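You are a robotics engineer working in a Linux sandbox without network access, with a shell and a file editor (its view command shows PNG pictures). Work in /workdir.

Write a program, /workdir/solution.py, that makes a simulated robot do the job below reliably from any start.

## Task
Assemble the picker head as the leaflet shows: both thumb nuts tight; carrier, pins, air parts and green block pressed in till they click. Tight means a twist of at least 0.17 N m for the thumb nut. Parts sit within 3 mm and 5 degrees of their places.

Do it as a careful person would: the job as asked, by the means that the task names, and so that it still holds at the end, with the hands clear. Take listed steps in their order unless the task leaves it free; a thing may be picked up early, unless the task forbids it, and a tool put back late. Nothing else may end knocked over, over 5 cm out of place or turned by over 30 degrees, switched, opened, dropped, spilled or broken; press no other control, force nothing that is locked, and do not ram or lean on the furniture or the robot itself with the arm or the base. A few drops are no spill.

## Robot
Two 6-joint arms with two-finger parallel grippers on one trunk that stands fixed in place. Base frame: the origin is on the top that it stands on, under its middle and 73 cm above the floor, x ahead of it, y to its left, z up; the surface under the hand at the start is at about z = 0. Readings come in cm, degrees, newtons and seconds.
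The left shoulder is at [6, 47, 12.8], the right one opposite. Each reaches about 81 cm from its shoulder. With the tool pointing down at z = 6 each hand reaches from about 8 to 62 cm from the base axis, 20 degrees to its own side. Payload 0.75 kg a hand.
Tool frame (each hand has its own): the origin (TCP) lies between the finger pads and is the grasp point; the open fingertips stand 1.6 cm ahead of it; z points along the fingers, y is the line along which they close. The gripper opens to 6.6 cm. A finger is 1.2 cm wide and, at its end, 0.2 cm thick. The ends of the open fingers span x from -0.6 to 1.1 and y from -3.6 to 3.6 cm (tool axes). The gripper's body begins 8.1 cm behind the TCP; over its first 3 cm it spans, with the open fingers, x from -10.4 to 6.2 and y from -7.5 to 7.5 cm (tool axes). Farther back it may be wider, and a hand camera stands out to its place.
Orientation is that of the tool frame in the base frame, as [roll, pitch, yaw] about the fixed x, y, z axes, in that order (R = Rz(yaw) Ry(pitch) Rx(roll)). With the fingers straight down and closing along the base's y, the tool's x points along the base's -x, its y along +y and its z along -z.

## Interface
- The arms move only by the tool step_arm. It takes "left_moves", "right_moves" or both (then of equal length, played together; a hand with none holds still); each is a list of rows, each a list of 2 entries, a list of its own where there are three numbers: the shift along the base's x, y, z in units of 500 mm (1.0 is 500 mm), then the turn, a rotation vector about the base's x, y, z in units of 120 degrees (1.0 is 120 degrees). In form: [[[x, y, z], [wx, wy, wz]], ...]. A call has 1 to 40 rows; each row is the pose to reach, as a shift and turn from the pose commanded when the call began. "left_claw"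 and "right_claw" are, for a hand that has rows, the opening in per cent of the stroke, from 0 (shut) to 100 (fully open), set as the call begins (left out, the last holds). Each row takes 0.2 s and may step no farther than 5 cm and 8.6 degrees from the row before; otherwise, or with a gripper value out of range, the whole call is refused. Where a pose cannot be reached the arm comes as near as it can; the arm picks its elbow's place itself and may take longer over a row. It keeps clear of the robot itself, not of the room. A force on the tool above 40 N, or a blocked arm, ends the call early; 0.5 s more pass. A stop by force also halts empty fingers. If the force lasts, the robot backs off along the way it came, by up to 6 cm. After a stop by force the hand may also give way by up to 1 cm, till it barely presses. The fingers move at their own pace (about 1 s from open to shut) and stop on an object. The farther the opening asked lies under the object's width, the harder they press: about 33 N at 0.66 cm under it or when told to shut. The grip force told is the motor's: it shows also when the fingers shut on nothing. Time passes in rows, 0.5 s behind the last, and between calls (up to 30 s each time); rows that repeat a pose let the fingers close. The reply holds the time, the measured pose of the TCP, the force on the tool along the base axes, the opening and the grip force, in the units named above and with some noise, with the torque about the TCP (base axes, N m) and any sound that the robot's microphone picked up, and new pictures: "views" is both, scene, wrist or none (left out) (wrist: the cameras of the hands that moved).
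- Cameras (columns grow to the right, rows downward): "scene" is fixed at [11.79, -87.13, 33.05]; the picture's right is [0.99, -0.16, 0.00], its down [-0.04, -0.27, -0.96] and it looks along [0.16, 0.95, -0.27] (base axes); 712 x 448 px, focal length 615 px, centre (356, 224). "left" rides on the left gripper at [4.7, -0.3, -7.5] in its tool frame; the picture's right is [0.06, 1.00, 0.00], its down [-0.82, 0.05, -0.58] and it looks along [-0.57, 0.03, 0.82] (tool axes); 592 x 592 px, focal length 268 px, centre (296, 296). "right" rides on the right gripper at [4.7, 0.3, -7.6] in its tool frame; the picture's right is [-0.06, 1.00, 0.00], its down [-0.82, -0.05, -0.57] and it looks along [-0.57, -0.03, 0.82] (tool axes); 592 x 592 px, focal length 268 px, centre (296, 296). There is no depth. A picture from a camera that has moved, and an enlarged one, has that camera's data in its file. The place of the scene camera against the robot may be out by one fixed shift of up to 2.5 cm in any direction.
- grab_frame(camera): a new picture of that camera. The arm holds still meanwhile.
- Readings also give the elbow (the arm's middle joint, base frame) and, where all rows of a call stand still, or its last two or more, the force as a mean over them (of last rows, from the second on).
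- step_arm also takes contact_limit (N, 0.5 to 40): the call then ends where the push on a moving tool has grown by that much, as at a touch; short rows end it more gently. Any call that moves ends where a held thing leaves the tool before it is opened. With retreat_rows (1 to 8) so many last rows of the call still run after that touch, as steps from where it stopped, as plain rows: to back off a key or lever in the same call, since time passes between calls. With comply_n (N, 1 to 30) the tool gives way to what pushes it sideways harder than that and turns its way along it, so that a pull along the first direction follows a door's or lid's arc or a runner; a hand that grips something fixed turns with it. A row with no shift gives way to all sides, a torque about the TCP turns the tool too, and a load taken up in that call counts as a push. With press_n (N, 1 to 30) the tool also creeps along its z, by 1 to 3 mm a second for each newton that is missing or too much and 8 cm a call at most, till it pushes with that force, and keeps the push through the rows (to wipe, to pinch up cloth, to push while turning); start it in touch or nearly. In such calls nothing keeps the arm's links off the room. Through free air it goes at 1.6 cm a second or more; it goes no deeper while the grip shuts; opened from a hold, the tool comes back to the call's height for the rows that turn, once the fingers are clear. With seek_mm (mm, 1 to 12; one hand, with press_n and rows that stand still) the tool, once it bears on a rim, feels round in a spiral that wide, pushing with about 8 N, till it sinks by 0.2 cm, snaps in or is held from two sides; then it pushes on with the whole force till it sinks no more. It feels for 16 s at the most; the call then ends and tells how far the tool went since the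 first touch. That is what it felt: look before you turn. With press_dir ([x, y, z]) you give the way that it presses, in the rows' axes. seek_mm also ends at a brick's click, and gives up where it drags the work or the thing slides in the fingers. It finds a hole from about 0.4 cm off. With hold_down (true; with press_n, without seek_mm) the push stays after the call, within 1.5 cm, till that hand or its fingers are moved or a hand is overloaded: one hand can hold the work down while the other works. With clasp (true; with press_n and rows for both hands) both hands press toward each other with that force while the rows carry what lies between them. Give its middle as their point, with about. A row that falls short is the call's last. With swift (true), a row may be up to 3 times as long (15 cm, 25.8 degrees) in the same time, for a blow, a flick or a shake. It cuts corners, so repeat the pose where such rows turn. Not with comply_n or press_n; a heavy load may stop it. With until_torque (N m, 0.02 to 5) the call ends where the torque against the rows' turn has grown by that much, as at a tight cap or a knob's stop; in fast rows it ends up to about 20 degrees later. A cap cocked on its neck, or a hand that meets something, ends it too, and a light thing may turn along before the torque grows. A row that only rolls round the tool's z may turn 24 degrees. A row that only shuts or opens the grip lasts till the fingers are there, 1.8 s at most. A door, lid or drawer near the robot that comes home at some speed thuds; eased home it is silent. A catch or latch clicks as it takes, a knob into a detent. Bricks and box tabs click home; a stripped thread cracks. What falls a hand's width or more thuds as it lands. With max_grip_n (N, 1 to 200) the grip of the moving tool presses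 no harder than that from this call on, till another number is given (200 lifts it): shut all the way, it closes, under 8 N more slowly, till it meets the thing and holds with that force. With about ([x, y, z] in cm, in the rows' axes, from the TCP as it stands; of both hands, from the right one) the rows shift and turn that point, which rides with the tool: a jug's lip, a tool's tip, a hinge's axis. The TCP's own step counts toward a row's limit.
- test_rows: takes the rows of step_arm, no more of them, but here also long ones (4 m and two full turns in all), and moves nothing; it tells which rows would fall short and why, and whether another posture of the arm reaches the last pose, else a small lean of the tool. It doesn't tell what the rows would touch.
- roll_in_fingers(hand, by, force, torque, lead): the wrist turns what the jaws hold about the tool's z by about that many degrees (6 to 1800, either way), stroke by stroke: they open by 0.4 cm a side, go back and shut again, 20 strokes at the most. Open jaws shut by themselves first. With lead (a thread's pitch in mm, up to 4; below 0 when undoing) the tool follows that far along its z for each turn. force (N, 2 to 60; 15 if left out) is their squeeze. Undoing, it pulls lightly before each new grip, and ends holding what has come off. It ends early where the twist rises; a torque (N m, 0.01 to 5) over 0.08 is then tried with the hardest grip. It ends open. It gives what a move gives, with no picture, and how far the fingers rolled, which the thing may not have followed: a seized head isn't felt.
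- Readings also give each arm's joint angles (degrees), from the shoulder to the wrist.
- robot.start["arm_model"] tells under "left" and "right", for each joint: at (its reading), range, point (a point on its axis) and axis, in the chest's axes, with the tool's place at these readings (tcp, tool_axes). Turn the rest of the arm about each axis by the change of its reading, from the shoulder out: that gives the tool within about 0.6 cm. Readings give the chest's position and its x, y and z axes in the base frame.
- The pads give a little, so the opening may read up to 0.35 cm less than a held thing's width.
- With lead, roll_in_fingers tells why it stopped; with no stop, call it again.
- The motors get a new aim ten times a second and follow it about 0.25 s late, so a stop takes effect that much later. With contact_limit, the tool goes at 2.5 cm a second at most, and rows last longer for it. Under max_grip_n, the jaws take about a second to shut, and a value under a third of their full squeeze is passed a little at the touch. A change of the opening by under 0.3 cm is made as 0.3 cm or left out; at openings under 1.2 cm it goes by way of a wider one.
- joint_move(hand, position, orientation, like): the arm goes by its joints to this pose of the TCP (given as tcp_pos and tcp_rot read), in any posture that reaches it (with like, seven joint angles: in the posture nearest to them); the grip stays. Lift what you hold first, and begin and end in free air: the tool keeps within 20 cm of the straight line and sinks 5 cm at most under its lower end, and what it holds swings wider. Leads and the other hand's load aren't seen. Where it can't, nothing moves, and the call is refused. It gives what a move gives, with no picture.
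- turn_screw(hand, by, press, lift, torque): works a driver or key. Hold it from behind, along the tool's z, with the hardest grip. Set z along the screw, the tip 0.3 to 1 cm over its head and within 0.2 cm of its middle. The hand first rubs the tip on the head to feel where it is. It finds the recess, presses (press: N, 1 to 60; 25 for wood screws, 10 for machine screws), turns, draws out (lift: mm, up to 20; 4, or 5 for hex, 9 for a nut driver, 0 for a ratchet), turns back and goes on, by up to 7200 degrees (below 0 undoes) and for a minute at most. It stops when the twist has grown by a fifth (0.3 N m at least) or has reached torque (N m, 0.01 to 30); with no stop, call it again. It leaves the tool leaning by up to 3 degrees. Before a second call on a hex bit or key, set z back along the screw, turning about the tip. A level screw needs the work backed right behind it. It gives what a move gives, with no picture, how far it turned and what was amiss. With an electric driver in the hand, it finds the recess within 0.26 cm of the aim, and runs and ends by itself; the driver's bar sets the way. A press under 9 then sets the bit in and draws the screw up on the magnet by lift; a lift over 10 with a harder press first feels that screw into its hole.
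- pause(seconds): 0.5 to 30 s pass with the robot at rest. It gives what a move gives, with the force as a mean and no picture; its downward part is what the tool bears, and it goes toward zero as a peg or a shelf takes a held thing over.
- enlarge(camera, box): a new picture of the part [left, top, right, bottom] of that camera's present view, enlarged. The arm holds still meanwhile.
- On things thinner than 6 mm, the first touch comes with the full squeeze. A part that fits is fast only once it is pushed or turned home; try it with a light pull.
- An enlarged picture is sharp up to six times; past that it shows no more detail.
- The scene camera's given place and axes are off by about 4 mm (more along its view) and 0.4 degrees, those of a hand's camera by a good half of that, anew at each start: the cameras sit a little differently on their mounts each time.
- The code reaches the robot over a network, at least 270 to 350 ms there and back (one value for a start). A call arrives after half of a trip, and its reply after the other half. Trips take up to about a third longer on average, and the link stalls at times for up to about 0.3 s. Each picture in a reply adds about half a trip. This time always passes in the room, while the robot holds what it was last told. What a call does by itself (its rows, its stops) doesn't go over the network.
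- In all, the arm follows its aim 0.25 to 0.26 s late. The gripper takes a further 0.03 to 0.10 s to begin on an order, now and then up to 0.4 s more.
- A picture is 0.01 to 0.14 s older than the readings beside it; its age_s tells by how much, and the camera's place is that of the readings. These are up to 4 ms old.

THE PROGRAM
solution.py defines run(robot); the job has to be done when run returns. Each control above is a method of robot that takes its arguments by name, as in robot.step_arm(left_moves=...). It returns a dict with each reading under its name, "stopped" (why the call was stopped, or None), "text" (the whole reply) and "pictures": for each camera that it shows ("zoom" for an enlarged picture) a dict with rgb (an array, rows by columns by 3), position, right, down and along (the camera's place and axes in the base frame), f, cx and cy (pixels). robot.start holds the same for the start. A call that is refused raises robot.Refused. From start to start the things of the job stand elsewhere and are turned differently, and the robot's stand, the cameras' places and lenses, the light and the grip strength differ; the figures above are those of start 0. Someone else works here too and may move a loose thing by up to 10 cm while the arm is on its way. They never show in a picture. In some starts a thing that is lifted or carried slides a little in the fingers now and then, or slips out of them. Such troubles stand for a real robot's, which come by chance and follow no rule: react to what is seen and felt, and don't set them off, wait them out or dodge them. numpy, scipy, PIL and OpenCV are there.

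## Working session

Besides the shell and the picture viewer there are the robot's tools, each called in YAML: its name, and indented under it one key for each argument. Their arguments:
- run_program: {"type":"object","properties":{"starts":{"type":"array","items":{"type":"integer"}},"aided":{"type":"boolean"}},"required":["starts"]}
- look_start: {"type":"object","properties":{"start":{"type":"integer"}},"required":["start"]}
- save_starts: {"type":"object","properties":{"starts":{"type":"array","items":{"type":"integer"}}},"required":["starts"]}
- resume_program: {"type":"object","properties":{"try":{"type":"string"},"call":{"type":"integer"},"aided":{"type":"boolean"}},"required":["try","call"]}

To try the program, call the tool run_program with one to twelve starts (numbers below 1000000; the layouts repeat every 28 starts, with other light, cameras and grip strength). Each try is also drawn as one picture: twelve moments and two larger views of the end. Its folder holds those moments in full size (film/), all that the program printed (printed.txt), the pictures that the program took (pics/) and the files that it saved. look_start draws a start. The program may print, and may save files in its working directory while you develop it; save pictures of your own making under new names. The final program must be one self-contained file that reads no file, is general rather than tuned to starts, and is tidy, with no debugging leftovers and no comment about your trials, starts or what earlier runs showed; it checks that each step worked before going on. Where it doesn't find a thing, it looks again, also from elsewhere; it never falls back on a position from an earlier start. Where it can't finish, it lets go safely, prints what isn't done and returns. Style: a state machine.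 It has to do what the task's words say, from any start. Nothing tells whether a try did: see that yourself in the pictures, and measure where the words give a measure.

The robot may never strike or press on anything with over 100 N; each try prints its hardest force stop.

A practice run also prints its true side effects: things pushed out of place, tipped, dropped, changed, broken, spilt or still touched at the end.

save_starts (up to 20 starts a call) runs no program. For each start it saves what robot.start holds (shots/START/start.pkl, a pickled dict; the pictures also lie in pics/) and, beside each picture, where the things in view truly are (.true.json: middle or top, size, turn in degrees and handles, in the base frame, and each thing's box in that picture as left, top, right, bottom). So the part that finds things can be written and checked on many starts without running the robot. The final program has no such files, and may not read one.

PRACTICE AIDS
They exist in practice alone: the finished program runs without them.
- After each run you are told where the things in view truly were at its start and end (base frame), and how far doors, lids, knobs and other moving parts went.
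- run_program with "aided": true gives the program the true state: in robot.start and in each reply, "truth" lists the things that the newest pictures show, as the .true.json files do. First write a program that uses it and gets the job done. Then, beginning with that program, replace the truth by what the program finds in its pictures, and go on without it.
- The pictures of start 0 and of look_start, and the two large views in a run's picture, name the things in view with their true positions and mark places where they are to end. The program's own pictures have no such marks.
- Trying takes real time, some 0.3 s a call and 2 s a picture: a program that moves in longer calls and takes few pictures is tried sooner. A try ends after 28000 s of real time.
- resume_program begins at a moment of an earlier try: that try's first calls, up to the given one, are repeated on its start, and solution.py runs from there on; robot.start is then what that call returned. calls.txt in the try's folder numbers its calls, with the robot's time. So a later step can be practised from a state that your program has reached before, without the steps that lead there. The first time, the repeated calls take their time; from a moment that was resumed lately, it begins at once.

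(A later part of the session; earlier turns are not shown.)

View /tmp/ends.png

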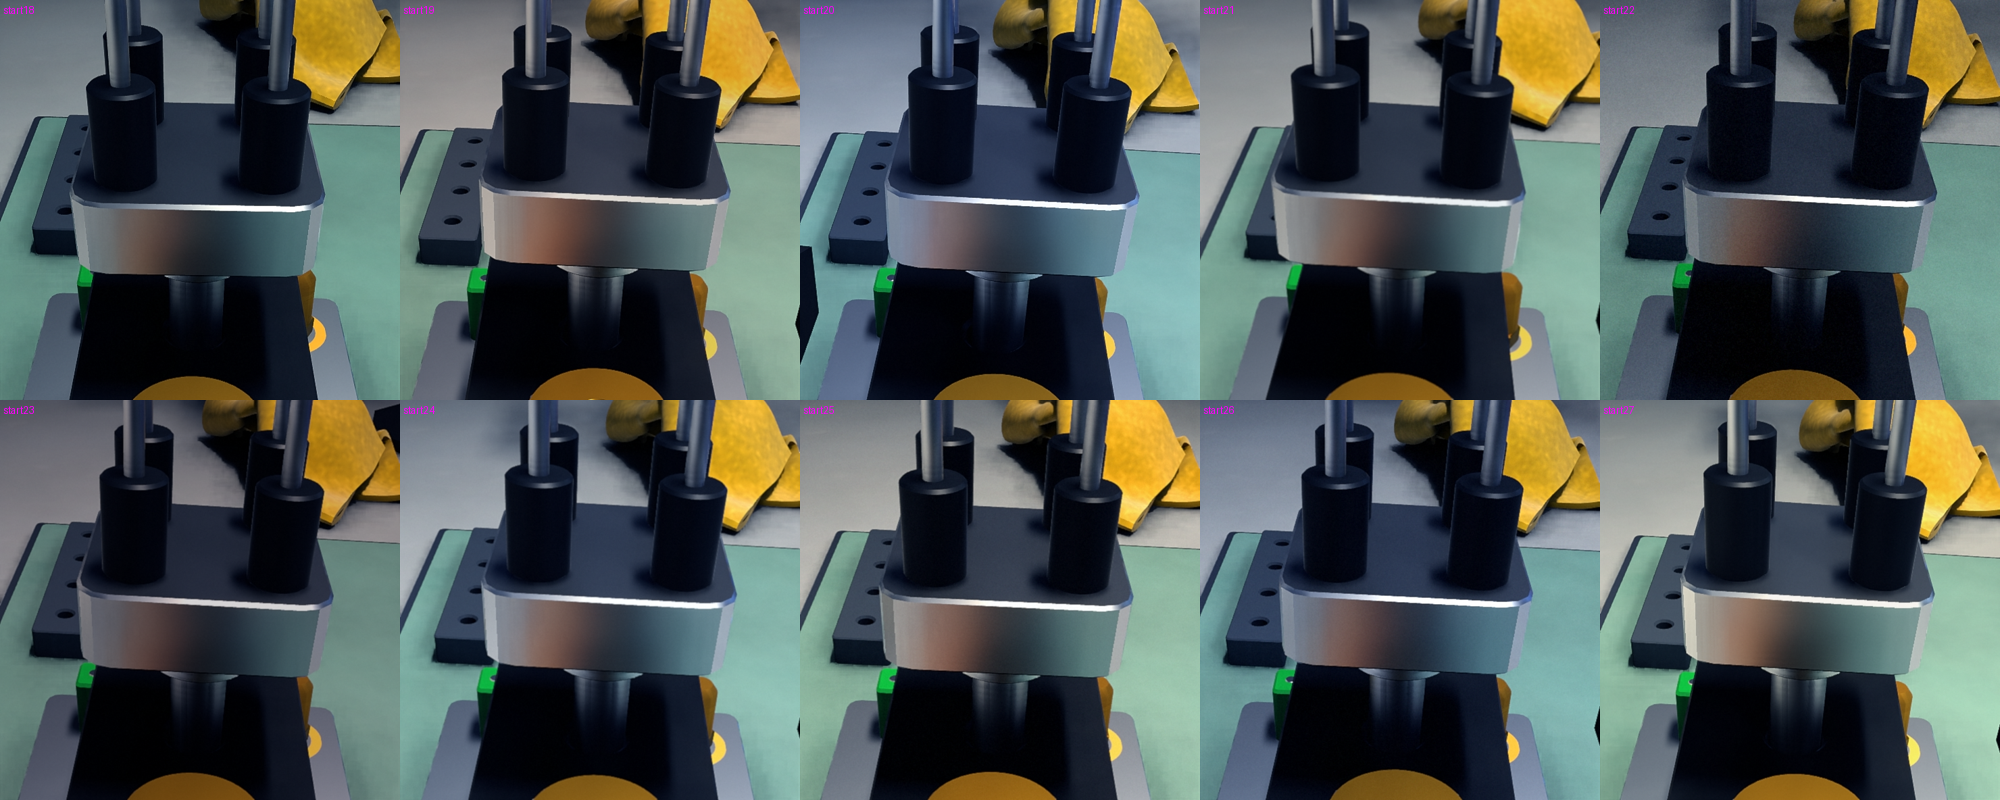

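```bash
cd /workdir; sed -n 2040,2690p solution.py
```

```text
PATIENCE = 12
SURVEY = [np.array([x, y, 1.0]) for row, y in enumerate((22, 4, -13, -29))
          for x in (9, -3, -15, -26)[::1 if row % 2 else -1]]


def nudge(attempt):
    """A small level shift of the aim: none for the first two attempts, then a new direction for each."""
    return 0.16 * turn(EZ, 115 * (attempt - 2)) @ EY * (attempt > 1)


class Seat:
    """Where a part belongs: its foot's place on the bench, or on the part in another seat, its host.

    entry: how far over its seat the part first meets a hole or stud; drop: how far over it the part is let go;
    tilt: a lean of the tool (degrees) that makes mounting it awkward; fastening: None, "click" or "screw".
    """

    def __init__(self, kind, x, y, foot, entry, drop=0.0, tilt=45, fastening=None, host=None):
        self.kind, self.place, self.host = kind, pose((x, y, foot + kind.height / 2)), host
        self.entry, self.drop, self.tilt, self.fastening = entry, drop, tilt, fastening
        self.part = None

    @property
    def pose(self):
        if self.host is None:
            return self.place
        return nearest_twin(self.host.kind, self.host.part.pose, self.host.pose) @ inv(self.host.pose) @ self.place

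    def mouth(self):
        return self.pose[:3, 3] + EZ * (self.entry - self.kind.height / 2)

    def miss(self, t):
        """How far a part at pose t is from this seat, as a twist."""
        return twist_between(nearest_twin(self.kind, self.pose, t), t)

    def takes(self, t, slack):
        """Whether a part at pose t is in this seat, with the tolerances scaled by slack."""
        miss = self.miss(t)
        return norm(miss[:3]) < 0.3 * slack and math.degrees(norm(miss[3:])) < 5 * slack

    def has_entered(self, t):
        miss = self.miss(t)
        return norm(miss[:2]) < 0.4 and miss[2] < self.entry and math.degrees(norm(miss[3:])) < 10


def leaflet_seats():
    """The seats, in the leaflet's order."""
    seats = [Seat(SILENCER, PORT[0], -PORT[1], FLANGE_TOP - 0.92, 0.92, fastening="click"),
             Seat(FITTING, *PORT, FLANGE_TOP - 0.92, 0.92, fastening="click"),
             Seat(TERMINAL, POCKET[0], -POCKET[1], FLANGE_TOP - 0.95, 0.95, fastening="click"),
             Seat(READER, *POCKET, FLANGE_TOP - 1.2, 1.2),
             Seat(INSULATOR, 0, 0, FLANGE_TOP, 7.5, 0.5, 25),
             Seat(CYLINDER, 0, 0, 3.4, 6.7, 0, 25),
             Seat(SPRING, 0, 0, 4.2, 3.8, 2.85),
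             Seat(PISTON, 0, 0, 6.4, 1.6),
             Seat(END_PLATE, 0, 0, 8.0, 3.8, 0.4, 25)]
    seats += [Seat(NUT, 0, side * STUD_Y, 8.8, 1.3, 0.6, 12, "screw") for side in (-1, 1)]
    seats.append(Seat(CARRIER, 0, 0, 10.95, 0.85, 0, 25, "click"))
    return seats + [Seat(PIN, x * PIN_SPACING, y * PIN_SPACING, 12.38, 0.88, 0, 40, "click", seats[-1])
                    for x, y in ((1, 1), (-1, 1), (1, -1), (-1, -1))]


class Job:
    """Each state is a method that returns the next state. A state that cannot go on raises Trouble."""

    def __init__(self, robot):
        self.world, self.seats = World(robot), leaflet_seats()
        self.arm = self.in_hand = self.taken_at = None
        self.take_up(None)

    def take_up(self, seat):
        """Starts afresh on a seat."""
        self.seat, self.part, self.leg, self.fast = seat, None, None, False
        self.banned, self.failures, self.set_downs, self.looks, self.blocks, self.tamps = [], 0, 0, 0, 0, 0

    def run(self, state):
        while state:
            try:
                state = state()
            except Exception as trouble:
                if state in (self.approach, self.grasp):
                    self.banned.append((self.leg.arm.hand, self.leg.pick))
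                elif state in (self.carry, self.set_down, self.align, self.insert, self.press):
                    self.banned.append((self.leg.arm.hand, self.leg.place))
                state = self.failed(trouble, self.recover if self.seat else state)

    def failed(self, reason, then):
        """Counts a failure. Gives the state that tries again, for as long as that is worth while."""
        print(f"{self.seat.kind.name if self.seat else 'bench'}: {reason}")
        self.failures += 1
        if self.failures <= PATIENCE:
            return then
        return self.give_up if self.failures <= PATIENCE + 3 else self.report

    # Moves and looks that the states share

    def travel(self, arm, target):
        """Takes an arm to a pose by a clear path, after parking the other one."""
        if self.arm not in (None, arm):
            self.park(self.arm)
        self.arm = arm
        goal = arm.posture(target)
        held = self.part if self.in_hand is not None else None
        path = None if goal is None else clear_path(self.world, arm, goal, held, self.in_hand)
        if path is None:
            raise Trouble("no clear path")
        unhindered(arm.follow(path))

    def park(self, arm):
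        self.travel(arm, arm.stand @ pose((26, 47 * arm.side, 22), tool_down(0)))
        self.arm = None

    def go_and_see(self, point, distance, arms=None, avoid=(), slant=15):
        """Takes a camera to where it sees a point. Tells whether there is such a place."""
        options = viewpoints(self.world, arms or self.world.free_arms(), point, distance, avoid, slant)
        for arm, tool in itertools.islice(options, 8):
            if clear_path(self.world, arm, arm.posture(tool)):
                self.travel(arm, tool)
                return True
        return False

    def scan(self, points):
        """Whole views of the bench round these points."""
        return [self.world.look(self.arm, point)[0] for point in points if self.go_and_see(point, 24)]

    def recognised(self, part):
        """Corrects a part's pose by a close look from where the hand is. Tells whether the part is there."""
        world, guess, leniency = self.world, part.pose, 0.02 * min(self.failures, 4)
        new = world.look(self.arm, guess[:3, 3], 2 * part.kind.radius + 4)[-1:]
        if part.racked:
            return agreement(world, part, new) > RACKED - leniency
        for views in [part.views[-1:] + new] * bool(part.views) + [new]:
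            part.put(recognise(world, part.kind, views, guess, 1.5, [part]))
            if agreement(world, part, new) > THERE - leniency:
                part.views = views
                return True
        part.put(guess)
        return False

    def examined(self, part, slant=25):
        """Looks at a part from a new side. Tells whether it is there."""
        point = part.pose[:3, 3]
        avoid = [unit(point - view.pose[:3, 3]) for view in part.views[-1:]]
        return self.go_and_see(point, 17, avoid=avoid, slant=slant) and self.recognised(part)

    def candidates(self):
        """The parts that may go into the present seat."""
        if self.part:
            return [self.part]
        return [part for part in self.world.parts if part.kind is self.seat.kind and not part.mounted]

    # Getting to know the bench

    def start(self):
        """Finds the bench."""
        left, right = self.world.arms
        self.park(left)
        for yaws in ((-6, 0, 6), range(0, 360, 6)):
            for x, y, yaw in ((28, -8, 20), (26, -14, 45), (24, -5, 0), (32, -10, 30)):
                self.travel(right, pose((x, y, 26), tool_down(yaw)))
                if self.world.find_bench(right, yaws):
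                    return self.calibrate
        self.failures += PATIENCE // 2
        raise Trouble("the flange is not to be seen")

    def calibrate(self):
        """Shows each camera its own fingers and the bench."""
        for arm in self.world.arms[::-1]:
            point = np.array([-6, 8 * arm.side, 1])
            for distance, opening in ((24, 2.0), (20, STROKE)):
                if not self.go_and_see(point, distance, [arm], [arm.camera()[:3, :3] @ SIGHT]):
                    raise Trouble("a hand does not reach it")
                arm.grip(opening)
                self.world.calibrate_mount(arm)
                self.world.look(arm, point)
        return self.survey

    def survey(self):
        """Looks all over the bench for the leaflet and the parts."""
        world, views = self.world, self.scan(SURVEY)
        world.find_leaflet(views)
        world.parts = []
        world.parts += racked_pins(world, views)
        for part in find_parts(world, [seat.kind for seat in self.seats if seat.kind is not PIN], views):
            if not any(self.examined(part, slant) for slant in (25, 45)):
                world.parts.remove(part)
        return self.choose

    def choose(self):
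        """Takes up the next seat that is empty."""
        self.take_up(next((seat for seat in self.seats if seat.part is None), None))
        if self.seat is None:
            return self.finish
        return self.steady if self.candidates() else self.search

    def search(self):
        """Looks for a part round where it was last seen, then all over the bench, then among those of its colour."""
        world, views = self.world, []
        last = self.part.pose[:3, 3] * (1, 1, 0) if self.part else np.zeros(3)
        known = world.parts = [part for part in world.parts if part is not self.part]
        points = sorted(SURVEY, key=lambda point: norm(point - last))
        for batch in ([last + EZ * (world.floor(last[None])[0] + 1)], points[:4], points[4:], []):
            views += self.scan(batch)
            if not batch:
                world.parts = [part for part in known if part.mounted or part.kind.hue != self.seat.kind.hue]
            part = self.pick_out(views)
            world.parts = known
            if part:
                world.parts = [other for other in known if other.mounted or not other.overlaps(part)] + [part]
                self.part, self.looks = part, 0
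                return self.steady
            self.free_helper()
        self.failures += PATIENCE // 3
        raise Trouble("it is not to be found")

    def pick_out(self, views):
        """An unknown part for the present seat that the views show and a close look bears out, or None."""
        world, kind = self.world, self.seat.kind
        found = [(1.0, pin) for pin in racked_pins(world, views)] if kind is PIN else []
        found += Sightings(world, kind, views, bench_tiles(world, views)).best(4)
        alike = {seat.kind for seat in self.seats if seat.kind.hue == kind.hue and not seat.part} - {kind}
        return next((part for score, part in found if score > THERE - 0.13 and self.examined(part)
                     and (part.racked or not is_mistaken(world, part, alike))), None)

    # Steadying the carrier, which would tip on its rod under the push on a pin

    def steady(self):
        """For a pin, has the hand that is farther from it hold the carrier."""
        if self.seat.host:
            place = self.candidates()[0].pose[:3, 3]
            self.hold_level(max(self.world.arms, key=lambda arm: norm(arm.base()[:3, 3] - place)), self.seat.host)
        return self.plan

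    def hold_level(self, arm, seat):
        """Takes hold of the carrier and turns it level and square."""
        world, part = self.world, seat.part
        if world.helper is not arm:
            self.free_helper()
            self.travel(arm, steadying_grip(world, arm, part) @ pose(-BACK_OFF * EZ))
            arm.grip(6.2)
            refit(world, part, world.look(arm, part.pose[:3, 3], 8))
            tool = steadying_grip(world, arm, part)
            arm.settle(tool @ pose(-2.5 * EZ), 0.2, 0.2)
            arm.settle(tool, 0.12, 0.15)
            arm.grip(0, 3)
            world.helper, self.arm = arm, None
            if abs(arm.opening - 4.3) > 0.5:
                self.free_helper()
                raise Trouble("the fingers missed the carrier")
        world.helper_solids = []
        for _ in range(4):
            refit(world, part, world.look(arm, part.pose[:3, 3], 8))
            miss = seat.miss(part.pose) * (1, 1, 0, 1, 1, 1)
            if norm(miss[:3]) < 0.15 and math.degrees(norm(miss[3:])) < 1.5:
                break
            before = arm.tool()
            arm.slide(twisted(before, -miss, part.pose[:3, 3]))
            part.put(arm.tool() @ inv(before) @ part.pose)
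        world.helper_solids = hand_solids(arm.tool(), arm.opening)

    def free_helper(self):
        """Lets go of the carrier, if a hand holds it, and sees how it stands then."""
        world, arm, part = self.world, self.world.helper, self.seats[-1].host.part
        if arm:
            if self.arm:
                self.park(self.arm)
            world.helper, world.helper_solids, self.arm = None, [], arm
            arm.relax()
            arm.grip(6.0, 2)
            arm.slide(arm.tool() @ pose(-BACK_OFF * EZ))
            refit(world, part, world.look(arm, part.pose[:3, 3], 8))

    # Taking a part to its seat

    def plan(self):
        """Chooses the part, the arm and the grip. They stand once a look from that grip's side has borne them out."""
        holder = self.arm if self.in_hand is not None else None
        legs = [Planner(self.world, part, self.seat, 2.0 + self.set_downs, self.banned, holder).first_leg()
                for part in self.candidates()]
        leg = min(filter(None, legs), key=lambda leg: leg.cost, default=None)
        if holder and (leg is None or leg.cost > 12 + self.set_downs or self.failures > 3 * (self.set_downs + 1)):
            return self.lay_aside
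        if leg is None:
            raise Trouble("no grip takes it to its seat")
        self.leg, self.part = leg, leg.part
        if holder:
            return self.carry
        if self.looks and self.arm is self.leg.arm:
            change = twist_between(self.arm.tool(), lifted(self.leg.pick, HOVER))
            if (norm(change[:3]) < 2.5 and norm(change[3:]) < 0.35) or self.looks > 3:
                return self.grasp
        return self.approach

    def approach(self):
        """Hovers over the part and looks at it closely."""
        self.travel(self.leg.arm, lifted(self.leg.pick, HOVER))
        self.looks += 1
        return self.plan if self.recognised(self.part) else self.failed("it is not where it was", self.search)

    def grasp(self):
        leg, arm, part = self.leg, self.arm, self.part
        if self.looks > 3:
            self.travel(arm, lifted(leg.pick, HOVER))
        arm.grip(leg.opening)
        arm.settle(lifted(leg.pick, 2.0), 0.15, 0.5)
        if norm((arm.tool() - lifted(leg.pick, 2.0))[:3, 3]) > 1.0:
            raise Trouble("the hand does not get to it")
        arm.settle(lifted(leg.pick, 0.7), 0.15, 0.3, 2)
        arm.settle(leg.pick, 0.15, 0.12, 3)
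        arm.grip(0, 3)
        part.views, self.looks, arm.clicked = [], 0, False
        if not self.grips_part():
            raise Trouble("the fingers missed it")
        self.taken_at, self.in_hand = arm.tool(), squeezed(part.kind, inv(arm.tool()) @ part.pose)
        arm.weight, part.racked = part.kind.weight, False
        self.lift_clear()
        return self.carry

    def grips_part(self):
< truncated lines 320-335 >
...d(nearest_twin(self.part.kind, end, self.leg.place @ self.in_hand), height) @ inv(self.in_hand)

    def look_at_held(self, point):
        """Sees how the part sits in the fingers, and where the hand is against a point. Gives the fit's quality."""
        world, arm, part = self.world, self.arm, self.part
        part.put(arm.tool() @ self.in_hand)
        views = world.look(arm, (point + part.pose[:3, 3]) / 2, 2 * part.kind.radius + 4)
        if not self.grips_part():
            raise Trouble("it has slipped out")
        score, self.in_hand = fit_held(arm, part.kind, self.in_hand, views[-1:], world.solids([part]))
        part.put(arm.tool() @ self.in_hand)
        if self.seat.host and norm(point - self.seat.mouth()) < 3:
            refit(world, self.seat.host.part, views, spread((0.1, 0.1, 0.03), (0.3, 0.3, 0.5)))
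        return score

    def carry(self):
        arm, seat = self.arm, self.seat
        if not self.leg.final:
            self.travel(arm, lifted(self.leg.place, 3))
            return self.set_down
        over = self.tool_for(seat.pose, seat.entry + 1.2)
        stage = raised(arm, over, over[2, 3] + 1.6)
        self.travel(arm, arm.tool(stage[0]) if stage else over)
        self.look_at_held(seat.mouth())
        return self.align

    def set_down(self):
        """Lays the part on a free spot, to take it by another grip."""
        kind, leg = self.part.kind, self.leg
        self.look_at_held(leg.end[:3, 3])
        planned = leg.place @ self.in_hand
        up = max((sign * up for up in kind.rests for sign in ((1,) if abs(up[2]) > 0.9 else (1, -1))),
                 key=lambda v: planned[2, :3] @ v)
        if kind.flips and planned[2, 2] < -0.5:
            up = -EZ
        elif not kind.fold and abs(leg.end[2, 2]) < 0.5:
            up = unit(planned[2, :3] * (1, 1, 0))
        end = pose(leg.end[:3, 3], swing(planned[:3, :3] @ up, EZ) @ planned[:3, :3])
        self.lay_down(self.world.lowered(kind, end) @ inv(self.in_hand))
        return self.steady if self.set_downs < 6 else self.failed("it is laid down too often", self.steady)

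    def lay_aside(self):
        self.put_away()
        return self.failed("it had to be laid aside", self.search)

    def put_away(self):
        """Lays the part on a free spot just as it hangs in the fingers, or else back where it was taken."""
        world, arm, part = self.world, self.arm, self.part
        axes, spots = (arm.tool() @ self.in_hand)[:3, :3], free_spots(world, part)
        ends = [pose(spot, turn(EZ, yaw) @ axes) for yaw in (0, 30, -30, 60, -60, 90, -90) for spot in spots]
        for end in ends + [self.taken_at @ self.in_hand]:
            tool = world.lowered(part.kind, end) @ inv(self.in_hand)
            tool = lifted(tool, max(-world.hand_room(tool, arm.opening, [part]), 0))
            if strain(arm.postures([tool, lifted(tool, 3)])).sum() < 8 and tool[2, 3] < 9:
                self.travel(arm, lifted(tool, 3))
                return self.lay_down(tool)
        raise Trouble("there is no place to lay it")

    def lay_down(self, tool):
        """Lowers the part and lets go, unless it meets something too early. That spot is shunned from then on."""
        arm, cluttered = self.arm, self.world.cluttered
        for height, slack in ((0.8, 0.3), (-0.05, 0.1)):
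            arm.settle(lifted(tool, height), 0.3, slack, 2)
            if arm.tool()[2, 3] > tool[2, 3] + height + 0.65 and len(cluttered) < 3:
                cluttered.append(apply(tool, self.in_hand[:3, 3]))
                raise Trouble("something lies where it was to be laid down")
        self.set_downs += 1
        self.let_go()

    def let_go(self):
        arm, part = self.arm, self.part
        if self.in_hand is not None:
            part.put(arm.tool() @ self.in_hand)
        self.in_hand, arm.weight, self.looks = None, 0.0, 0
        arm.relax(5 * arm.clicked)
        arm.grip(min(arm.opening + 0.8, STROKE), 2)
        if self.world.hand_room(arm.tool(), arm.opening) < 2:
            arm.rise(HOVER)

    # Mounting it

    def align(self):
        """Holds the part just over its seat, till another look no longer changes the aim."""
        seat = self.seat
        for _ in range(3):
            before = self.tool_for(seat.pose)
            if self.world.hand_room(lifted(before, seat.drop), self.arm.opening, [self.part]) < -0.6:
                raise Trouble("the hand has no room at the seat")
            self.arm.settle(lifted(before, seat.entry + 0.8), 0.2, 0.3, 2)
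            score = self.look_at_held(seat.mouth())
            change = twist_between(before, self.tool_for(seat.pose))
            if norm(change[:3]) < 0.15 and norm(change[3:]) < 0.03:
                break
        return self.lay_aside if score < HELD and self.set_downs < 4 else self.insert

    def insert(self):
        """Brings the part into its hole or onto its studs, each time a little differently, and lowers it."""
        seat, arm = self.seat, self.arm
        home, self.blocks = shifted(self.tool_for(seat.pose), nudge(self.blocks)), self.blocks + 1
        arm.settle(lifted(home, seat.entry + 0.35), 0.08, 0.2, 5)
        arm.slide(lifted(home, seat.entry - 0.5), 0.4, free=False)
        if seat.fastening == "click":
            return self.press
        for height in np.arange(seat.entry - 0.6, seat.drop + 0.5, -1.7):
            self.lower_to(height)
            if seat.entry > 3 and height > seat.entry - 3:
                self.look_at_held(seat.mouth())
                if math.degrees(norm(self.miss()[3:])) > 8:
                    raise Trouble("it has caught on a stud")
        self.lower_to(seat.drop - 0.1, 0.22 if seat.kind is END_PLATE else 0.5)
        return self.screw if seat.fastening == "screw" else self.release

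    def lower_to(self, height, slack=0.5):
        """Lowers the held part to this height over its seat. Where it sticks it is eased back and brought on again."""
        arm = self.arm
        for attempt in range(1, 6):
            target = shifted(self.tool_for(self.seat.pose, height), 0.7 * nudge(attempt))
            if attempt > 1:
                arm.slide(lifted(target, self.miss()[2] + 0.3 - height), 0.6, free=False)
            arm.slide(target, 0.6, free=False)
            if self.miss()[2] > height + 0.8 * slack:
                unhindered(arm.push(apply(arm.tool(), self.in_hand[:3, 3]), 5, target))
            if self.miss()[2] < height + slack:
                return
        raise Trouble("it does not go in")

    def push_home(self, lowest, over, rim=np.inf):
        """Pushes harder and harder, till the part clicks or the tool has sunk to the height lowest.

        Above the height rim the part has not entered its hole, and is pushed only lightly.
        """
        arm = self.arm
        for force in range(4, 44, 4):
            height = arm.tool()[2, 3]
            if arm.clicked or height < lowest or arm.force[2] > (13 if height > rim else 32):
                break
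            if arm.push(self.seat.pose[:3, 3], force, over)["stopped"]:
                break
        arm.relax(5)

    def press(self):
        seat, home = self.seat, self.tool_for(self.seat.pose)
        if seat.kind in (CARRIER, PIN):
            self.push_home(home[2, 3] - 0.4, home, home[2, 3] + seat.entry - 0.15)
        else:
            self.push_home(home[2, 3] - 0.4, None)
        if not self.arm.clicked:
            self.look_at_held(seat.mouth())
            if self.miss()[2] > seat.entry - 0.2 or seat.kind is PIN:
                raise Trouble("it does not click")
        return self.release

    def tamp(self):
        """Presses the part home with the tips of the shut fingers."""
        top = apply(self.part.pose, EZ * self.part.kind.height / 2)
        arm, tool = upright_pose(self.world, self.part, top, 0.0, 0.5)
        self.travel(arm, lifted(tool, 2))
        arm.grip(0)
        self.world.look(arm, self.part.pose[:3, 3], 8)
        arm.settle(lifted(tool, 0.35), 0.08, 0.2, 5)
        arm.clicked, self.tamps = False, self.tamps + 1
        arm.slide(lifted(tool, -0.05), 0.3, free=False)
        self.push_home(tool[2, 3] - self.seat.entry - 0.3, tool)
        arm.rise(HOVER)
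        self.fast = arm.clicked
        return self.verify

    def screw(self):
        """Runs the nut down stroke by stroke, till its twist rises."""
        arm, seat = self.leg.arm, self.seat
        stroke, height = screw_stroke(arm, seat.pose), seat.drop
        if self.in_hand is None:
            self.travel(arm, lifted(stroke[0], 3))
            arm.grip(NUT_OPENING)
            self.world.look(arm, seat.mouth(), 6)
            arm.settle(lifted(stroke[0], 2), 0.15, 0.3)
        self.in_hand = None
        self.part.put(seat.pose)
        for _ in range(int(9 * 360 / (6 * len(stroke)))):
            self.regrip_nut(lifted(stroke, height))
            sunk = height - PITCH * np.arange(len(stroke)) * 6 / 360
            reply = arm.follow(arm.postures(lifted(stroke, sunk))[1:], free=False, until_torque=0.12)
            height = max(sunk[-1], 0.1)
            if (reply["stopped"] or arm.twist() > 0.17) and self.tighten(lifted(stroke, 0.1)):
                self.fast = True
                return self.release
        self.failures += 2
        raise Trouble("it does not get tight")

    def regrip_nut(self, stroke):
        """Opens, turns back to the start of the stroke and shuts on the nut."""
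        arm = self.arm
        arm.grip(NUT_OPENING)
        path = arm.postures(stroke)
        arm.follow(path[np.abs(path - arm.q).max(1).argmin()::-1])
        arm.settle(stroke[0], 0.13, 0.25, 3)
        arm.grip(0)
        if not self.grips_part():
            raise Trouble("it has come off its stud")

    def tighten(self, stroke):
        """Turns the nut on in small steps. Tells whether its twist has come well over what is asked."""
        arm, twists = self.arm, [0, 0]
        self.regrip_nut(stroke)
        for step in range(1, 15):
            q = arm.posture(blend(stroke[0], stroke[10], step / 15))
            arm.play([arm.aim_for(q, np.r_[np.zeros(5), 1])] * 2)
            twists.append(arm.twist())
            if np.mean(twists[-2:]) > 0.3 or (step > 3 and max(twists) < 0.15) or arm.opening < 2.1:
                break
        return np.mean(sorted(twists)[-2:]) > 0.28

    def release(self):
        self.let_go()
        self.fast |= self.arm.clicked and self.seat.fastening == "click"
        return self.verify

    def verify(self):
        """Looks whether the part is in its seat, from a second side if the first look leaves doubt."""
        world, part, seat, views = self.world, self.part, self.seat, []
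        if part.kind is SPRING:
            return self.verify_spring
        top = apply(seat.pose, EZ * part.kind.height / 2)
        for _ in range(2):
            views += world.look(self.arm, seat.pose[:3, 3], 2 * part.kind.radius + 3)[-1:]
            score, t = fit_seated(world, part, seat, views)
            placed = score > SEATED and seat.takes(t, 1 + 0.1 * self.failures)
            if (placed and (self.fast or not seat.fastening)) or (self.fast and seat.fastening == "click"):
                return self.accept(t if placed and part.kind is CARRIER else seat.pose)
            if len(views) > 1 or not self.go_and_see(top, 15, avoid=[unit(top - views[0].pose[:3, 3])], slant=35):
                break
        if score < SEATED:
            return self.failed("it is not in its seat", self.search)
        part.put(t)
        part.views, self.fast = views, False
        if seat.fastening == "screw" and seat.has_entered(t):
            return self.failed("it is not down", self.screw)
        if seat.fastening == "click" and seat.has_entered(t) and part.kind is not PIN and self.tamps < 2:
            return self.tamp
        self.tamps = 0
        return self.failed("it sits badly", self.steady)

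    def verify_spring(self):
        """Looks from several sides whether the spring's red shows in the bore, and nowhere beside it."""
        mouth, sights, inside, outside = self.seat.mouth(), [], 0.0, 0.0
        while len(sights) < 2 + (inside < 0.05):
            if sights and not self.go_and_see(mouth, 15, avoid=sights, slant=30):
                break
            view = self.world.look(self.arm, mouth, 8)[-1]
            sights.append(unit(mouth - view.pose[:3, 3]))
            inside = max(inside, redness(view, mouth, np.arange(0.2, BORE, 0.1)))
            outside = max(outside, redness(view, mouth, np.arange(0.2, 1.1, 0.1) + BORE))
        if inside > 0.05 and outside < 0.02:
            return self.accept(self.seat.pose)
        return self.failed("it is not down in the bore", self.pull_out if inside > 0.25 else self.search)

    def pull_out(self):
        """Takes a spring that is cocked in the bore's mouth and lays it aside."""
        self.part.put(lifted(self.seat.pose, self.seat.drop))
        arm, tool = upright_pose(self.world, self.part, self.seat.mouth() + 0.3 * EZ, 4.8, 0.1)
        self.leg = Leg(self.part, arm, tool, 4.8, 2.5, tool, self.part.pose, False, 0.0)
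        self.travel(arm, lifted(tool, HOVER))
        self.grasp()
        return self.lay_aside

    def accept(self, t):
        """Notes that the part is mounted, at pose t."""
        self.part.put(nearest_twin(self.part.kind, t, self.part.pose))
        self.seat.part = self.part
        self.world.mount(self.part)
        return self.choose

    # When things go wrong, and the end

    def recover(self):
        """Gets clear of whatever went wrong and takes the step up again from what is seen then."""
        if self.in_hand is not None and self.grips_part():
            self.arm.relax()
            self.lift_clear()
            self.look_at_held(apply(self.arm.tool(), FINGERTIP + 3 * EZ))
            return self.plan
        if self.arm:
            self.let_go()
        if self.arm and self.part and norm(self.seat.miss(self.part.pose)[:2]) < 3:
            return self.verify
        return self.search

    def give_up(self):
        """Lays down what the hand holds."""
        if self.in_hand is not None and self.grips_part():
            self.put_away()
        elif self.arm:
            self.let_go()
        return self.finish

    def finish(self):
        """Leaves the carrier level and square, and the hands clear."""
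        seat, arm = self.seats[-1].host, self.world.helper
        for _ in range(3 if arm else 0):
            self.hold_level(arm, seat)
            self.free_helper()
            if seat.takes(seat.part.pose, 0.6):
                break
        if self.arm:
            self.park(self.arm)
        return self.report

    def report(self):
        undone = [seat.kind.name for seat in self.seats
                  if not (seat.part and (seat.host or seat.takes(seat.part.pose, 1)))]
        print("Not mounted: " + ", ".join(undone) if undone else "The picker head is assembled.")


def run(robot):
    job = Job(robot)
    job.run(job.start)
```

```bash
cd /workdir; awk '{print $4, $5, $6, $7, $8}' runs/054_start27/calls.txt | sort | uniq -c; grep -n -A12 "def twist(self" solution.py; grep -n -B2 -A8 "clicked" solution.py | sed -n 1,50p; ls runs/054_start27/pics | grep png | sed -n 60,140p | tr '\n' ' '; echo; ls runs/054_start25/pics | grep png | sed -n 90,170p | tr '\n' ' '
```

```text
     96 enlarge    
    119 grab_frame    
      3 pause    
    643 step_arm    
947:    def twist(self):
948-        """The torque that works against a clockwise turn of the tool."""
949-        return -self.torque @ self.reading[:3, 2]
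950-
951-    def giving(self, q, point=FINGERTIP):
952-        """How far each joint gives way to a newton that bears down on this point of the tool."""
953-        t, points, axes = forward(q + self.state[self.OFFSETS])
954-        return LOAD_SHARE * (axes * np.cross(apply(t, point) - points, -EZ)).sum(1) / 100 / STIFFNESS
955-
956-    def commanded(self, q, lead):
957-        """The commanded pose whose joints lead q by this much, once the arm's own weight has had its share."""
958-        t, points, axes = forward(q)
959-        for middle, joints in (((points[1] + points[2]) / 2, 2), ((points[2] + points[4]) / 2, 4),
843-        self.covariance = block_diag(np.diag(np.radians([1.5, 2, 2, 3, 2, 2]) ** 2), spread(0.25, 0.25),
844-                                     spread((3, 3, 0.4), (0.3, 0.3, 3)), spread(0.05, 0.12))
845:        self.weight, self.clicked = 0.0, False
846-        self.q = np.zeros(6)
847-        self.take(robot.start)
848-        self.aim, self.aim_doubt = self.reading, 10.0
849-        self.extra_lag = np.zeros((2, 6))
850-        self.given_mount = inv(self.reading) @ View.given_pose(robot.start["pictures"][hand])
851-
852-    # Readings and calibration
853-
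--
929-        heard = " ".join(line for line in reply["text"].split("\n") if "heard" in line)
930-        for sound in re.findall("snap|click|pop", heard):
931:            self.clicked = sound != "pop"
932-        return reply
933-
934-    def friction(self, q):
935-        """How far each joint's aim must lead it to move it backward and forward."""
936-        lever = UPPER_ARM * math.sin(q[1] + ELBOW_BEND) + FOREARM * math.sin(q[1] + q[2])
937-        torques = np.array([[-0.23, -0.7 - 0.05 * lever, -1.55, -0.085, -0.31, -0.025],
938-                            [0.23, 0.37 + 0.027 * lever, 1.35, 0.085, 0.31, 0.025]])
939-        return torques / STIFFNESS + self.extra_lag
--
2348-        arm.settle(leg.pick, 0.15, 0.12, 3)
2349-        arm.grip(0, 3)
2350:        part.views, self.looks, arm.clicked = [], 0, False
2351-        if not self.grips_part():
2352-            raise Trouble("the fingers missed it")
2353-        self.taken_at, self.in_hand = arm.tool(), squeezed(part.kind, inv(arm.tool()) @ part.pose)
2354-        arm.weight, part.racked = part.kind.weight, False
2355-        self.lift_clear()
2356-        return self.carry
2357-
2358-    def grips_part(self):
--
2446-            part.put(arm.tool() @ self.in_hand)
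2447-        self.in_hand, arm.weight, self.looks = None, 0.0, 0
2448:        arm.relax(5 * arm.clicked)
2449-        arm.grip(min(arm.opening + 0.8, STROKE), 2)
2450-        if self.world.hand_room(arm.tool(), arm.opening) < 2:
2451-            arm.rise(HOVER)
2452-
2453-    # Mounting it
2454-
2455-    def align(self):
2456-        """Holds the part just over its seat, till another look no longer changes the aim."""
--
2506-        for force in range(4, 44, 4):
2507-            height = arm.tool()[2, 3]
181_right.png 182_zoom.png 196_right.png 197_zoom.png 206_left.png 207_zoom.png 217_left.png 218_zoom.png 220_left.png 221_zoom.png 231_left.png 232_zoom.png 235_left.png 236_zoom.png 246_left.png 247_zoom.png 250_left.png 251_zoom.png 259_left.png 260_zoom.png 262_left.png 263_zoom.png 271_left.png 272_zoom.png 274_left.png 275_zoom.png 290_left.png 293_left.png 294_zoom.png 297_left.png 298_zoom.png 307_left.png 308_zoom.png 310_left.png 311_zoom.png 318_left.png 319_zoom.png 321_left.png 322_zoom.png 329_left.png 330_zoom.png 333_right.png 334_zoom.png 344_right.png 345_zoom.png 347_right.png 348_zoom.png 360_right.png 361_zoom.png 364_left.png 365_zoom.png 367_left.png 368_zoom.png 380_left.png 381_zoom.png 383_left.png 384_zoom.png 393_left.png 394_zoom.png 396_left.png 397_zoom.png 408_left.png 409_zoom.png 411_left.png 412_zoom.png 416_left.png 417_zoom.png 419_left.png 420_zoom.png 425_left.png 426_zoom.png 430_right.png 431_zoom.png 434_left.png 435_zoom.png 446_left.png 447_zoom.png 456_left.png 457_zoom.png 468_left.png 469_zoom.png 
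284_zoom.png 294_left.png 295_zoom.png 297_left.png 298_zoom.png 303_left.png 304_zoom.png 309_left.png 310_zoom.png 318_left.png 319_zoom.png 322_left.png 323_zoom.png 332_left.png 333_zoom.png 335_left.png 336_zoom.png 343_left.png 344_zoom.png 346_left.png 347_zoom.png 349_left.png 350_zoom.png 359_left.png 360_zoom.png 362_left.png 363_zoom.png 371_left.png 372_zoom.png 374_left.png 375_zoom.png 385_left.png 386_zoom.png 388_left.png 389_zoom.png 397_left.png 398_zoom.png 400_left.png 401_zoom.png 407_left.png 408_zoom.png 410_left.png 411_zoom.png 422_left.png 425_left.png 426_zoom.png 429_left.png 430_zoom.png 438_left.png 439_zoom.png 441_left.png 442_zoom.png 542_left.png 543_zoom.png 545_left.png 546_zoom.png 555_left.png 556_zoom.png 559_left.png 560_zoom.png 639_left.png 640_zoom.png 642_left.png 643_zoom.png 651_left.png 652_zoom.png 654_left.png 655_zoom.png 664_left.png 665_zoom.png 668_left.png 669_zoom.png 673_left.png 674_zoom.png 677_right.png 678_zoom.png 688_right.png 689_zoom.png 692_right.png 693_zoom.png 707_right.png 
```

```bash
cd /workdir; ls runs | tail -30; ls runs/052_start* -d | head -2 | while read d; do echo $d; grep -n -i "twist\|tight" $d/log.txt | head -20; done; cat dev/dbg.py | head -120
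```

```text
050_start65
050_start66
050_start67
050_start68
051_start101
051_start88
051_start90
051_start91
051_start93
051_start95
051_start98
051_start99
052_start112
052_start113
052_start117
052_start118
052_start120
052_start121
052_start125
052_start128
053_start18
053_start19
053_start20
053_start21
053_start22
054_start23
054_start24
054_start25
054_start26
054_start27
runs/052_start112
575: 396  937s    twist 0.01 q6 84 [ 0.   -4.53 11.2 ] F [ 8. 10.  4.] 2.39 TRUE-est [0.  0.  0.5] tilt 0 yaw 32.0
580: 402  960s    twist 0.05 q6 83 [-0.09 -4.48 11.14] F [-2. -2. -4.] 2.34 TRUE-est [0.  0.  0.5] tilt 0 yaw -130.0
585: 408  983s    twist 0.02 q6 83 [ 0.04 -4.53 11.05] F [-3. -5. -0.] 2.37 TRUE-est [0.  0.  0.5] tilt 0 yaw 68.0
588: 412 1001s    twist 0.05 q6 84 [-0.03 -4.51 11.26] F [ 7. 11.  5.] 2.39 TRUE-est [0.  0.  0.4] tilt 0 yaw -95.0
592: 417 1022s    twist 0.04 q6 84 [ 0.05 -4.56 11.08] F [-5. -9. -3.] 2.34 TRUE-est [0.  0.  0.4] tilt 0 yaw 103.0
595: 421 1039s    twist 0.02 q6 83 [-0.01 -4.52 11.14] F [4. 5. 4.] 2.39 TRUE-est [0.  0.  0.3] tilt 0 yaw -58.0
599: 426 1058s    twist 0.05 q6 83 [-0.08 -4.49 10.76] F [ 7. 10.  1.] 2.34 TRUE-est [0.  0.  0.3] tilt 0 yaw 139.0
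602: 430 1077s    twist 0.03 q6 83 [-0.   -4.53 10.91] F [6. 9. 3.] 2.37 TRUE-est [0.  0.  0.2] tilt 0 yaw -22.0
606: 435 1100s    twist 0.08 q6 83 [ 0.05 -4.54 10.93] F [-10. -14.  -8.] 2.39 TRUE-est [0.  0.  0.2] tilt 0 yaw 175.0
609: 439 1118s    twist 0.03 q6 84 [-0.01 -4.53 10.71] F [-2. -4.  0.] 2.31 TRUE-est [0.  0.  0.1] tilt 0 yaw 14.0
613: 444 1141s    twist 0.01 q6 83 [-0.05 -4.49 10.67] F [ 9. 13.  4.] 2.39 TRUE-est [0.  0.  0.1] tilt 0 yaw -148.0
616: 448 1158s    twist 0.05 q6 83 [ 0.04 -4.54 10.95] F [-3. -4.  0.] 2.34 TRUE-est [0.  0.  0.1] tilt 0 yaw 47.0
619: 452 1177s    twist 0.03 q6 83 [-0.05 -4.51 10.86] F [3. 5. 0.] 2.37 TRUE-est [ 0.  0. -0.] tilt 0 yaw -114.0
626: 461 1200s    twist 0.13 q6 -75 [-0.01 -4.5  10.87] F [-4. -6. -1.] 2.34 TRUE-est [ 0.  0. -0.] tilt 0 yaw -161.0
627: 462 1201s    twist 0.18 q6 -71 [-0.02 -4.5  10.88] F [-11. -17.  -5.] 2.31 TRUE-est [ 0.  0. -0.] tilt 0 yaw -162.0
628: 463 1202s    twist 0.21 q6 -68 [-0.02 -4.49 10.88] F [-5. -6.  0.] 2.31 TRUE-est [ 0.  0. -0.] tilt 0 yaw -165.0
629: 464 1204s    twist 0.24 q6 -64 [-0.02 -4.49 10.89] F [-11. -17.  -6.] 2.31 TRUE-est [ 0.  0. -0.] tilt 0 yaw -168.0
630: 465 1205s    twist 0.30 q6 -60 [-0.02 -4.49 10.89] F [-10. -17.  -3.] 2.31 TRUE-est [ 0.  0. -0.] tilt 0 yaw -171.0
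631: 466 1206s    twist 0.32 q6 -56 [-0.01 -4.49 10.89] F [-10. -14.  -2.] 2.31 TRUE-est [ 0.  0. -0.] tilt 0 yaw -175.0
676: 499 1281s    twist 0.04 q6 86 [-0.04  4.47 11.31] F [ 1. -2.  0.] 2.39 TRUE-est [0.  0.  0.5] tilt 0 yaw -20.0
runs/052_start113
572: 395  898s    twist 0.02 q6 72 [-0.21 -4.45 10.7 ] F [-2. -5.  1.] 2.31 TRUE-est [0.  0.  0.6] tilt 0 yaw 70.0
575: 399  916s    twist 0.02 q6 72 [-0.24 -4.47 11.28] F [ -9. -22.   0.] 2.34 TRUE-est [0.  0.  0.5] tilt 0 yaw -76.0
580: 405  936s    twist 0.04 q6 72 [-0.15 -4.46 11.23] F [-10. -24.   0.] 2.38 TRUE-est [0.  0.  0.5] tilt 0 yaw 139.0
585: 411  956s    twist 0.01 q6 72 [-0.32 -4.43 10.97] F [-11. -23.  -1.] 2.38 TRUE-est [0.  0.  0.4] tilt 0 yaw -5.0
590: 417  976s    twist 0.01 q6 72 [-0.24 -4.46 11.11] F [-10. -22.   0.] 2.34 TRUE-est [0.  0.  0.4] tilt 0 yaw -148.0
593: 421  992s    twist 0.02 q6 72 [-0.24 -4.47 10.79] F [ -9. -22.   0.] 2.31 TRUE-est [0.  0.  0.4] tilt 0 yaw 69.0
598: 427 1012s    twist 0.02 q6 72 [-0.2  -4.46 10.95] F [ -8. -22.  -0.] 2.34 TRUE-est [0.  0.  0.3] tilt 0 yaw -77.0
601: 431 1031s    twist -0.00 q6 72 [-0.21 -4.48 11.06] F [ -9. -21.   0.] 2.34 TRUE-est [0.  0.  0.3] tilt 0 yaw 135.0
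607: 438 1055s    twist 0.01 q6 72 [-0.21 -4.47 11.52] F [-10. -23.   0.] 2.38 TRUE-est [0.  0.  0.2] tilt 0 yaw -13.0
612: 444 1077s    twist 0.03 q6 72 [-0.28 -4.47 10.68] F [-10. -22.  -0.] 2.38 TRUE-est [0.  0.  0.2] tilt 0 yaw -158.0
615: 448 1095s    twist 0.01 q6 73 [-0.32 -4.49 10.84] F [-10. -22.  -0.] 2.38 TRUE-est [0.  0.  0.1] tilt 0 yaw 59.0
618: 452 1110s    twist -0.00 q6 72 [-0.24 -4.45 10.82] F [-10. -23.  -0.] 2.34 TRUE-est [0.  0.  0.1] tilt 0 yaw -83.0
621: 456 1126s    twist 0.08 q6 71 [-0.16 -4.45 10.64] F [ -8. -22.  -0.] 2.34 TRUE-est [0.  0.  0.1] tilt 0 yaw 131.0
629: 466 1154s    twist 0.02 q6 -76 [ 0.14 -4.64 10.98] F [12. 18. 11.] 2.34 TRUE-est [ 0.  0. -0.] tilt 0 yaw 53.0
630: 467 1155s    twist 0.08 q6 -72 [ 0.13 -4.65 10.96] F [12. 17.  9.] 2.34 TRUE-est [ 0.  0. -0.] tilt 0 yaw 50.0
631: 468 1157s    twist 0.04 q6 -68 [ 0.1  -4.65 10.96] F [11. 16. 10.] 2.34 TRUE-est [ 0.  0. -0.] tilt 0 yaw 47.0
632: 469 1158s    twist 0.06 q6 -65 [ 0.1  -4.65 10.96] F [12. 17.  9.] 2.34 TRUE-est [ 0.  0. -0.] tilt 0 yaw 43.0
636: 474 1173s    twist 0.06 q6 72 [-0.16 -4.46 10.72] F [ -9. -22.   0.] 2.38 TRUE-est [ 0.  0. -0.] tilt 0 yaw -102.0
645: 485 1202s    twist 0.15 q6 -76 [ 0.12 -4.63 10.9 ] F [13. 18.  9.] 2.38 TRUE-est [ 0.  0. -0.] tilt 0 yaw -158.0
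646: 486 1203s    twist 0.09 q6 -73 [ 0.12 -4.59 10.84] F [12. 19.  9.] 2.34 TRUE-est [ 0.  0. -0.] tilt 0 yaw -158.0
import pickle,os,time,io,sys,traceback
np.set_printoptions(precision=2,suppress=True,linewidth=170)
NAMES={'air fitting':FITTING,'air silencer':SILENCER,'terminal block':TERMINAL,'code reader':READER,'insulating plate':INSULATOR,'cylinder block':CYLINDER,'return spring':SPRING,'brass piston':PISTON,'end plate':END_PLATE,'thumb nut':NUT,'pin carrier':CARRIER,'gripper pin':PIN}
class D: last={}; n=0; calls=0; clock=0; job=None; truth={}; verbose=True
def snap(view,items,tag,gamma=0.7):
    im=(255*(view.smooth/64/255.)**gamma).astype(np.uint8)
    cols=[(255,0,255),(0,255,255),(255,255,0),(255,60,60)]
    for k,(sh,t) in enumerate(items):
        for u,v in outline_of(sh,t,view,(),300)[1]:
            cv2.circle(im,(int(round(u*8)),int(round(v*8))),7,cols[k%4],-1,cv2.LINE_8,3)
    cv2.putText(im,'%d %s'%(D.calls,tag),(3,18),0,0.65,(255,0,255),2,cv2.LINE_AA)
    os.makedirs('dbg',exist_ok=True)
    cv2.imwrite('dbg/%04d_%03d_%s.jpg'%(D.calls,D.n,tag.split()[0]),im[...,::-1],[1,88]); D.n+=1
def deg(t): return np.r_[t[:3],np.degrees(t[3:])]
def say(*a):
    with open('log.txt','a') as f: print('%4d %4.0fs'%(D.calls,D.clock),*a,file=f)
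def desc(t): return '%s z%s x%s'%(t[:3,3],t[:3,2],t[:3,0])
class Spy:
    def __init__(s,robot): s._r=robot; s.start=robot.start; s.Refused=robot.Refused
    def __getattr__(s,name):
        def f(**k):
            r=getattr(s._r,name)(**k); D.calls+=1; D.clock=r.get('clock',D.clock); D.last=r
            for t in r.get('truth') or []: D.truth.setdefault(t['name'],[]).append((D.calls,t))
            if 'pop' in r['text']: say('   POP',r['left_wrist_force'],r['right_wrist_force'])
            extra=[l for l in r['text'].split('\n') if not l.startswith(('left','right','chest','clock','truth','picture','stops so far')) and l.strip()]
            if r['stopped'] or (extra and name not in('grab_frame','enlarge')): say('   !',name,r['stopped'],'|',' / '.join(extra)[:400])
            return r
        return f
def _slim(v):
    d=dict(v.__dict__); d['_maps']={}; d.pop('known',0); d['smooth']=cv2.imencode('.png',np.uint8(v.smooth/64+0.5))[1]; return d
def _fat(v,d):
    v.__dict__.update(d)
    v.smooth=np.uint16(64*cv2.GaussianBlur(cv2.imdecode(v.__dict__.pop('rgb'),1).astype(np.float32),(0,0),0.7)) if 'rgb' in d else np.uint16(cv2.imdecode(d['smooth'],1))*64
    v.known=np.zeros(v.smooth.shape[:2],np.uint8)
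import fcntl,ctypes,gc,contextlib,resource
@contextlib.contextmanager
def slot():
    last=time.time()
    while True:
        if time.time()>last+400: D.job.world.arms[0].call("pause",seconds=0.5); last=time.time()
        for k in range(2):
            f=open('/workdir/dev/lock%d'%k,'w')
            try: fcntl.flock(f,fcntl.LOCK_EX|fcntl.LOCK_NB)
            except OSError: f.close(); continue
            try: yield
            finally: trim(); f.close()
            return
        time.sleep(2)
def trim():
    gc.collect()
    for o in gc.get_objects():
        if type(o) is View: o._maps.clear()
    try: ctypes.CDLL(None).malloc_trim(0)
    except Exception: pass
_fp=find_parts
def find_parts(*a):
    g=_fp(*a)
    while True:
        trim()
        with slot(): p=next(g,None)
        if p is None: break
        say('  doubt',p.kind.name,desc(p.pose),len(p.views))
        yield p
    for p in a[0].parts: say('  found',p.kind.name,desc(p.pose),len(p.views))
CLASSES={c.__name__:c for c in list(globals().values()) if isinstance(c,type) and c.__module__==View.__module__}
def _make(name): return CLASSES[name].__new__(CLASSES[name])
class Pk(pickle.Pickler):
    def persistent_id(s,o):
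        if isinstance(o,Kind): return ('kind',o.name)
        if isinstance(o,Spy): return ('robot',)
        if isinstance(o,type) and issubclass(o,Exception): return ('robot',)
        if o is _make: return ('make',)
        if o is _fat: return ('fat',)
        if isinstance(o,Shape): return ('shape',[k for k,v in D.job.world.__dict__.items() if v is o][0])
    def reducer_override(s,o):
        if type(o).__name__ in CLASSES and type(o) is CLASSES[type(o).__name__]:
            if isinstance(o,View): return _make,('View',),_slim(o),None,None,_fat
            return _make,(type(o).__name__,),o.__dict__
        return NotImplemented
def load_job(path,robot=None):
    class Up(pickle.Unpickler):
        def persistent_load(s,p):
            if p[0]=='kind': return [k for k in NAMES.values() if k.name==p[1]][0]
            if p[0]=='shape': return globals()[p[1]+'_shape']()
            return {'robot':robot,'make':_make,'fat':_fat}[p[0]]
    job,state,D.calls=Up(open(path,'rb')).load(); D.job=job
    job.world.__dict__.setdefault('levels',np.array(LEVELS)); job.world.__dict__.setdefault('helper',None); job.world.__dict__.setdefault('helper_solids',[])
    job.world.checked_in=time.process_time()
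    for a in job.world.arms:
        a.__dict__.setdefault('weight',0.0)

    return job,state
def save_job(job,state):
    os.makedirs('st',exist_ok=True); D.job=job
    Pk(open('st/%04d_%s.pkl'%(D.calls,state),'wb'),4).dump((job,state,D.calls))
def wrap(owner,name,after):
    f=getattr(owner,name) if not isinstance(owner,dict) else owner[name]
    def g(*a,**k):
        t=time.process_time(); r=f(*a,**k); after(r,time.process_time()-t,*a,**k); return r
    if isinstance(owner,dict): owner[name]=g
    else: setattr(owner,name,g)
def _rec(r,dt,world,kind,views,guess,radius,*a,**k):
    if radius>1.2:
        say('  recognise',kind.name,desc(r),near_true(kind,r),'cpu %.1f'%dt)
        snap(views[-1],[(kind.shape,r)],'rec')
def near_true(kind,t):
    n=[k for k,v in NAMES.items() if v is kind][0]; c=t[:3,3]
    ts=sorted(truth(n,D.off),key=lambda t:norm(t[0]-c))
    return ('TRUE-est %s tilt %s yaw %s'%((ts[0][0]-c).round(1),ts[0][1],ts[0][2])) if ts else ''
def _held(r,dt,arm,kind,in_hand,views,*a):
    say('  held %.2f change'%r[0],deg(twist_between(in_hand,r[1])),'cpu %.1f'%dt)
    snap(views[-1],[(kind.shape,arm.tool()@r[1]),(D.job.world.bench,np.eye(4))],'held %.2f'%r[0])
def _leg(r,dt,p):
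    if r: say('  leg',p.part.kind.name,r.arm.hand,'cost %.1f final %d'%(r.cost,r.final),'pick',desc(r.pick),'open %.1f'%r.opening,'place',desc(r.place),'cpu %.1f'%dt)
def _slide(r,dt,arm,target,*a,**k):
    if D.verbose: say('   slide',arm.hand[0],target[:3,3],'err',deg(twist_between(target,arm.tool())),'F',arm.force.round(),true_of(D.job) if D.job.in_hand is not None else '')
def _grip(r,dt,arm,*a,**k): say('   grip %.2f -> %.2f'%(a[0],arm.opening),r[arm.hand+'_gripper_force'])
wrap(globals(),'fit_shape',lambda r,*a,**k: setattr(D,'fit',r))
_loc=World.localise
def _localise(s,arm,views,centre,*a):
```

```bash
cd /workdir; python - <<'E'
import glob,os
from PIL import Image, ImageDraw
rows=[]
for d in ['runs/053_start19','runs/054_start25','runs/054_start27']:
    ps=sorted(glob.glob(d+'/pics/*.png'),key=lambda p:int(os.path.basename(p).split('_')[0]))
    n=[os.path.basename(p) for p in ps]
    lone=[i for i in range(len(n)-1) if 'zoom' not in n[i] and 'zoom' not in n[i+1] and int(n[i].split('_')[0])>150]
    print(d,[n[i] for i in lone])
    rows.append((d,ps,lone))
W=Image.new('RGB',(4*440,3*440))
for r,(d,ps,lone) in enumerate(rows):
    i=lone[-1] if r else [k for k in lone if 'left' in ps[k]][-1]
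    for c,k in enumerate((i-2,i,i+1,i+2)):
        im=Image.open(ps[k]).convert('RGB'); im=im.resize((440,440))
        ImageDraw.Draw(im).text((4,4),d[-7:]+' '+os.path.basename(ps[k]),fill=(255,0,255))
        W.paste(im,(c*440,r*440))
W.save('/tmp/slips.png')
E
```

```text
runs/053_start19 ['319_left.png']
runs/054_start25 ['422_left.png']
runs/054_start27 ['290_left.png']
```

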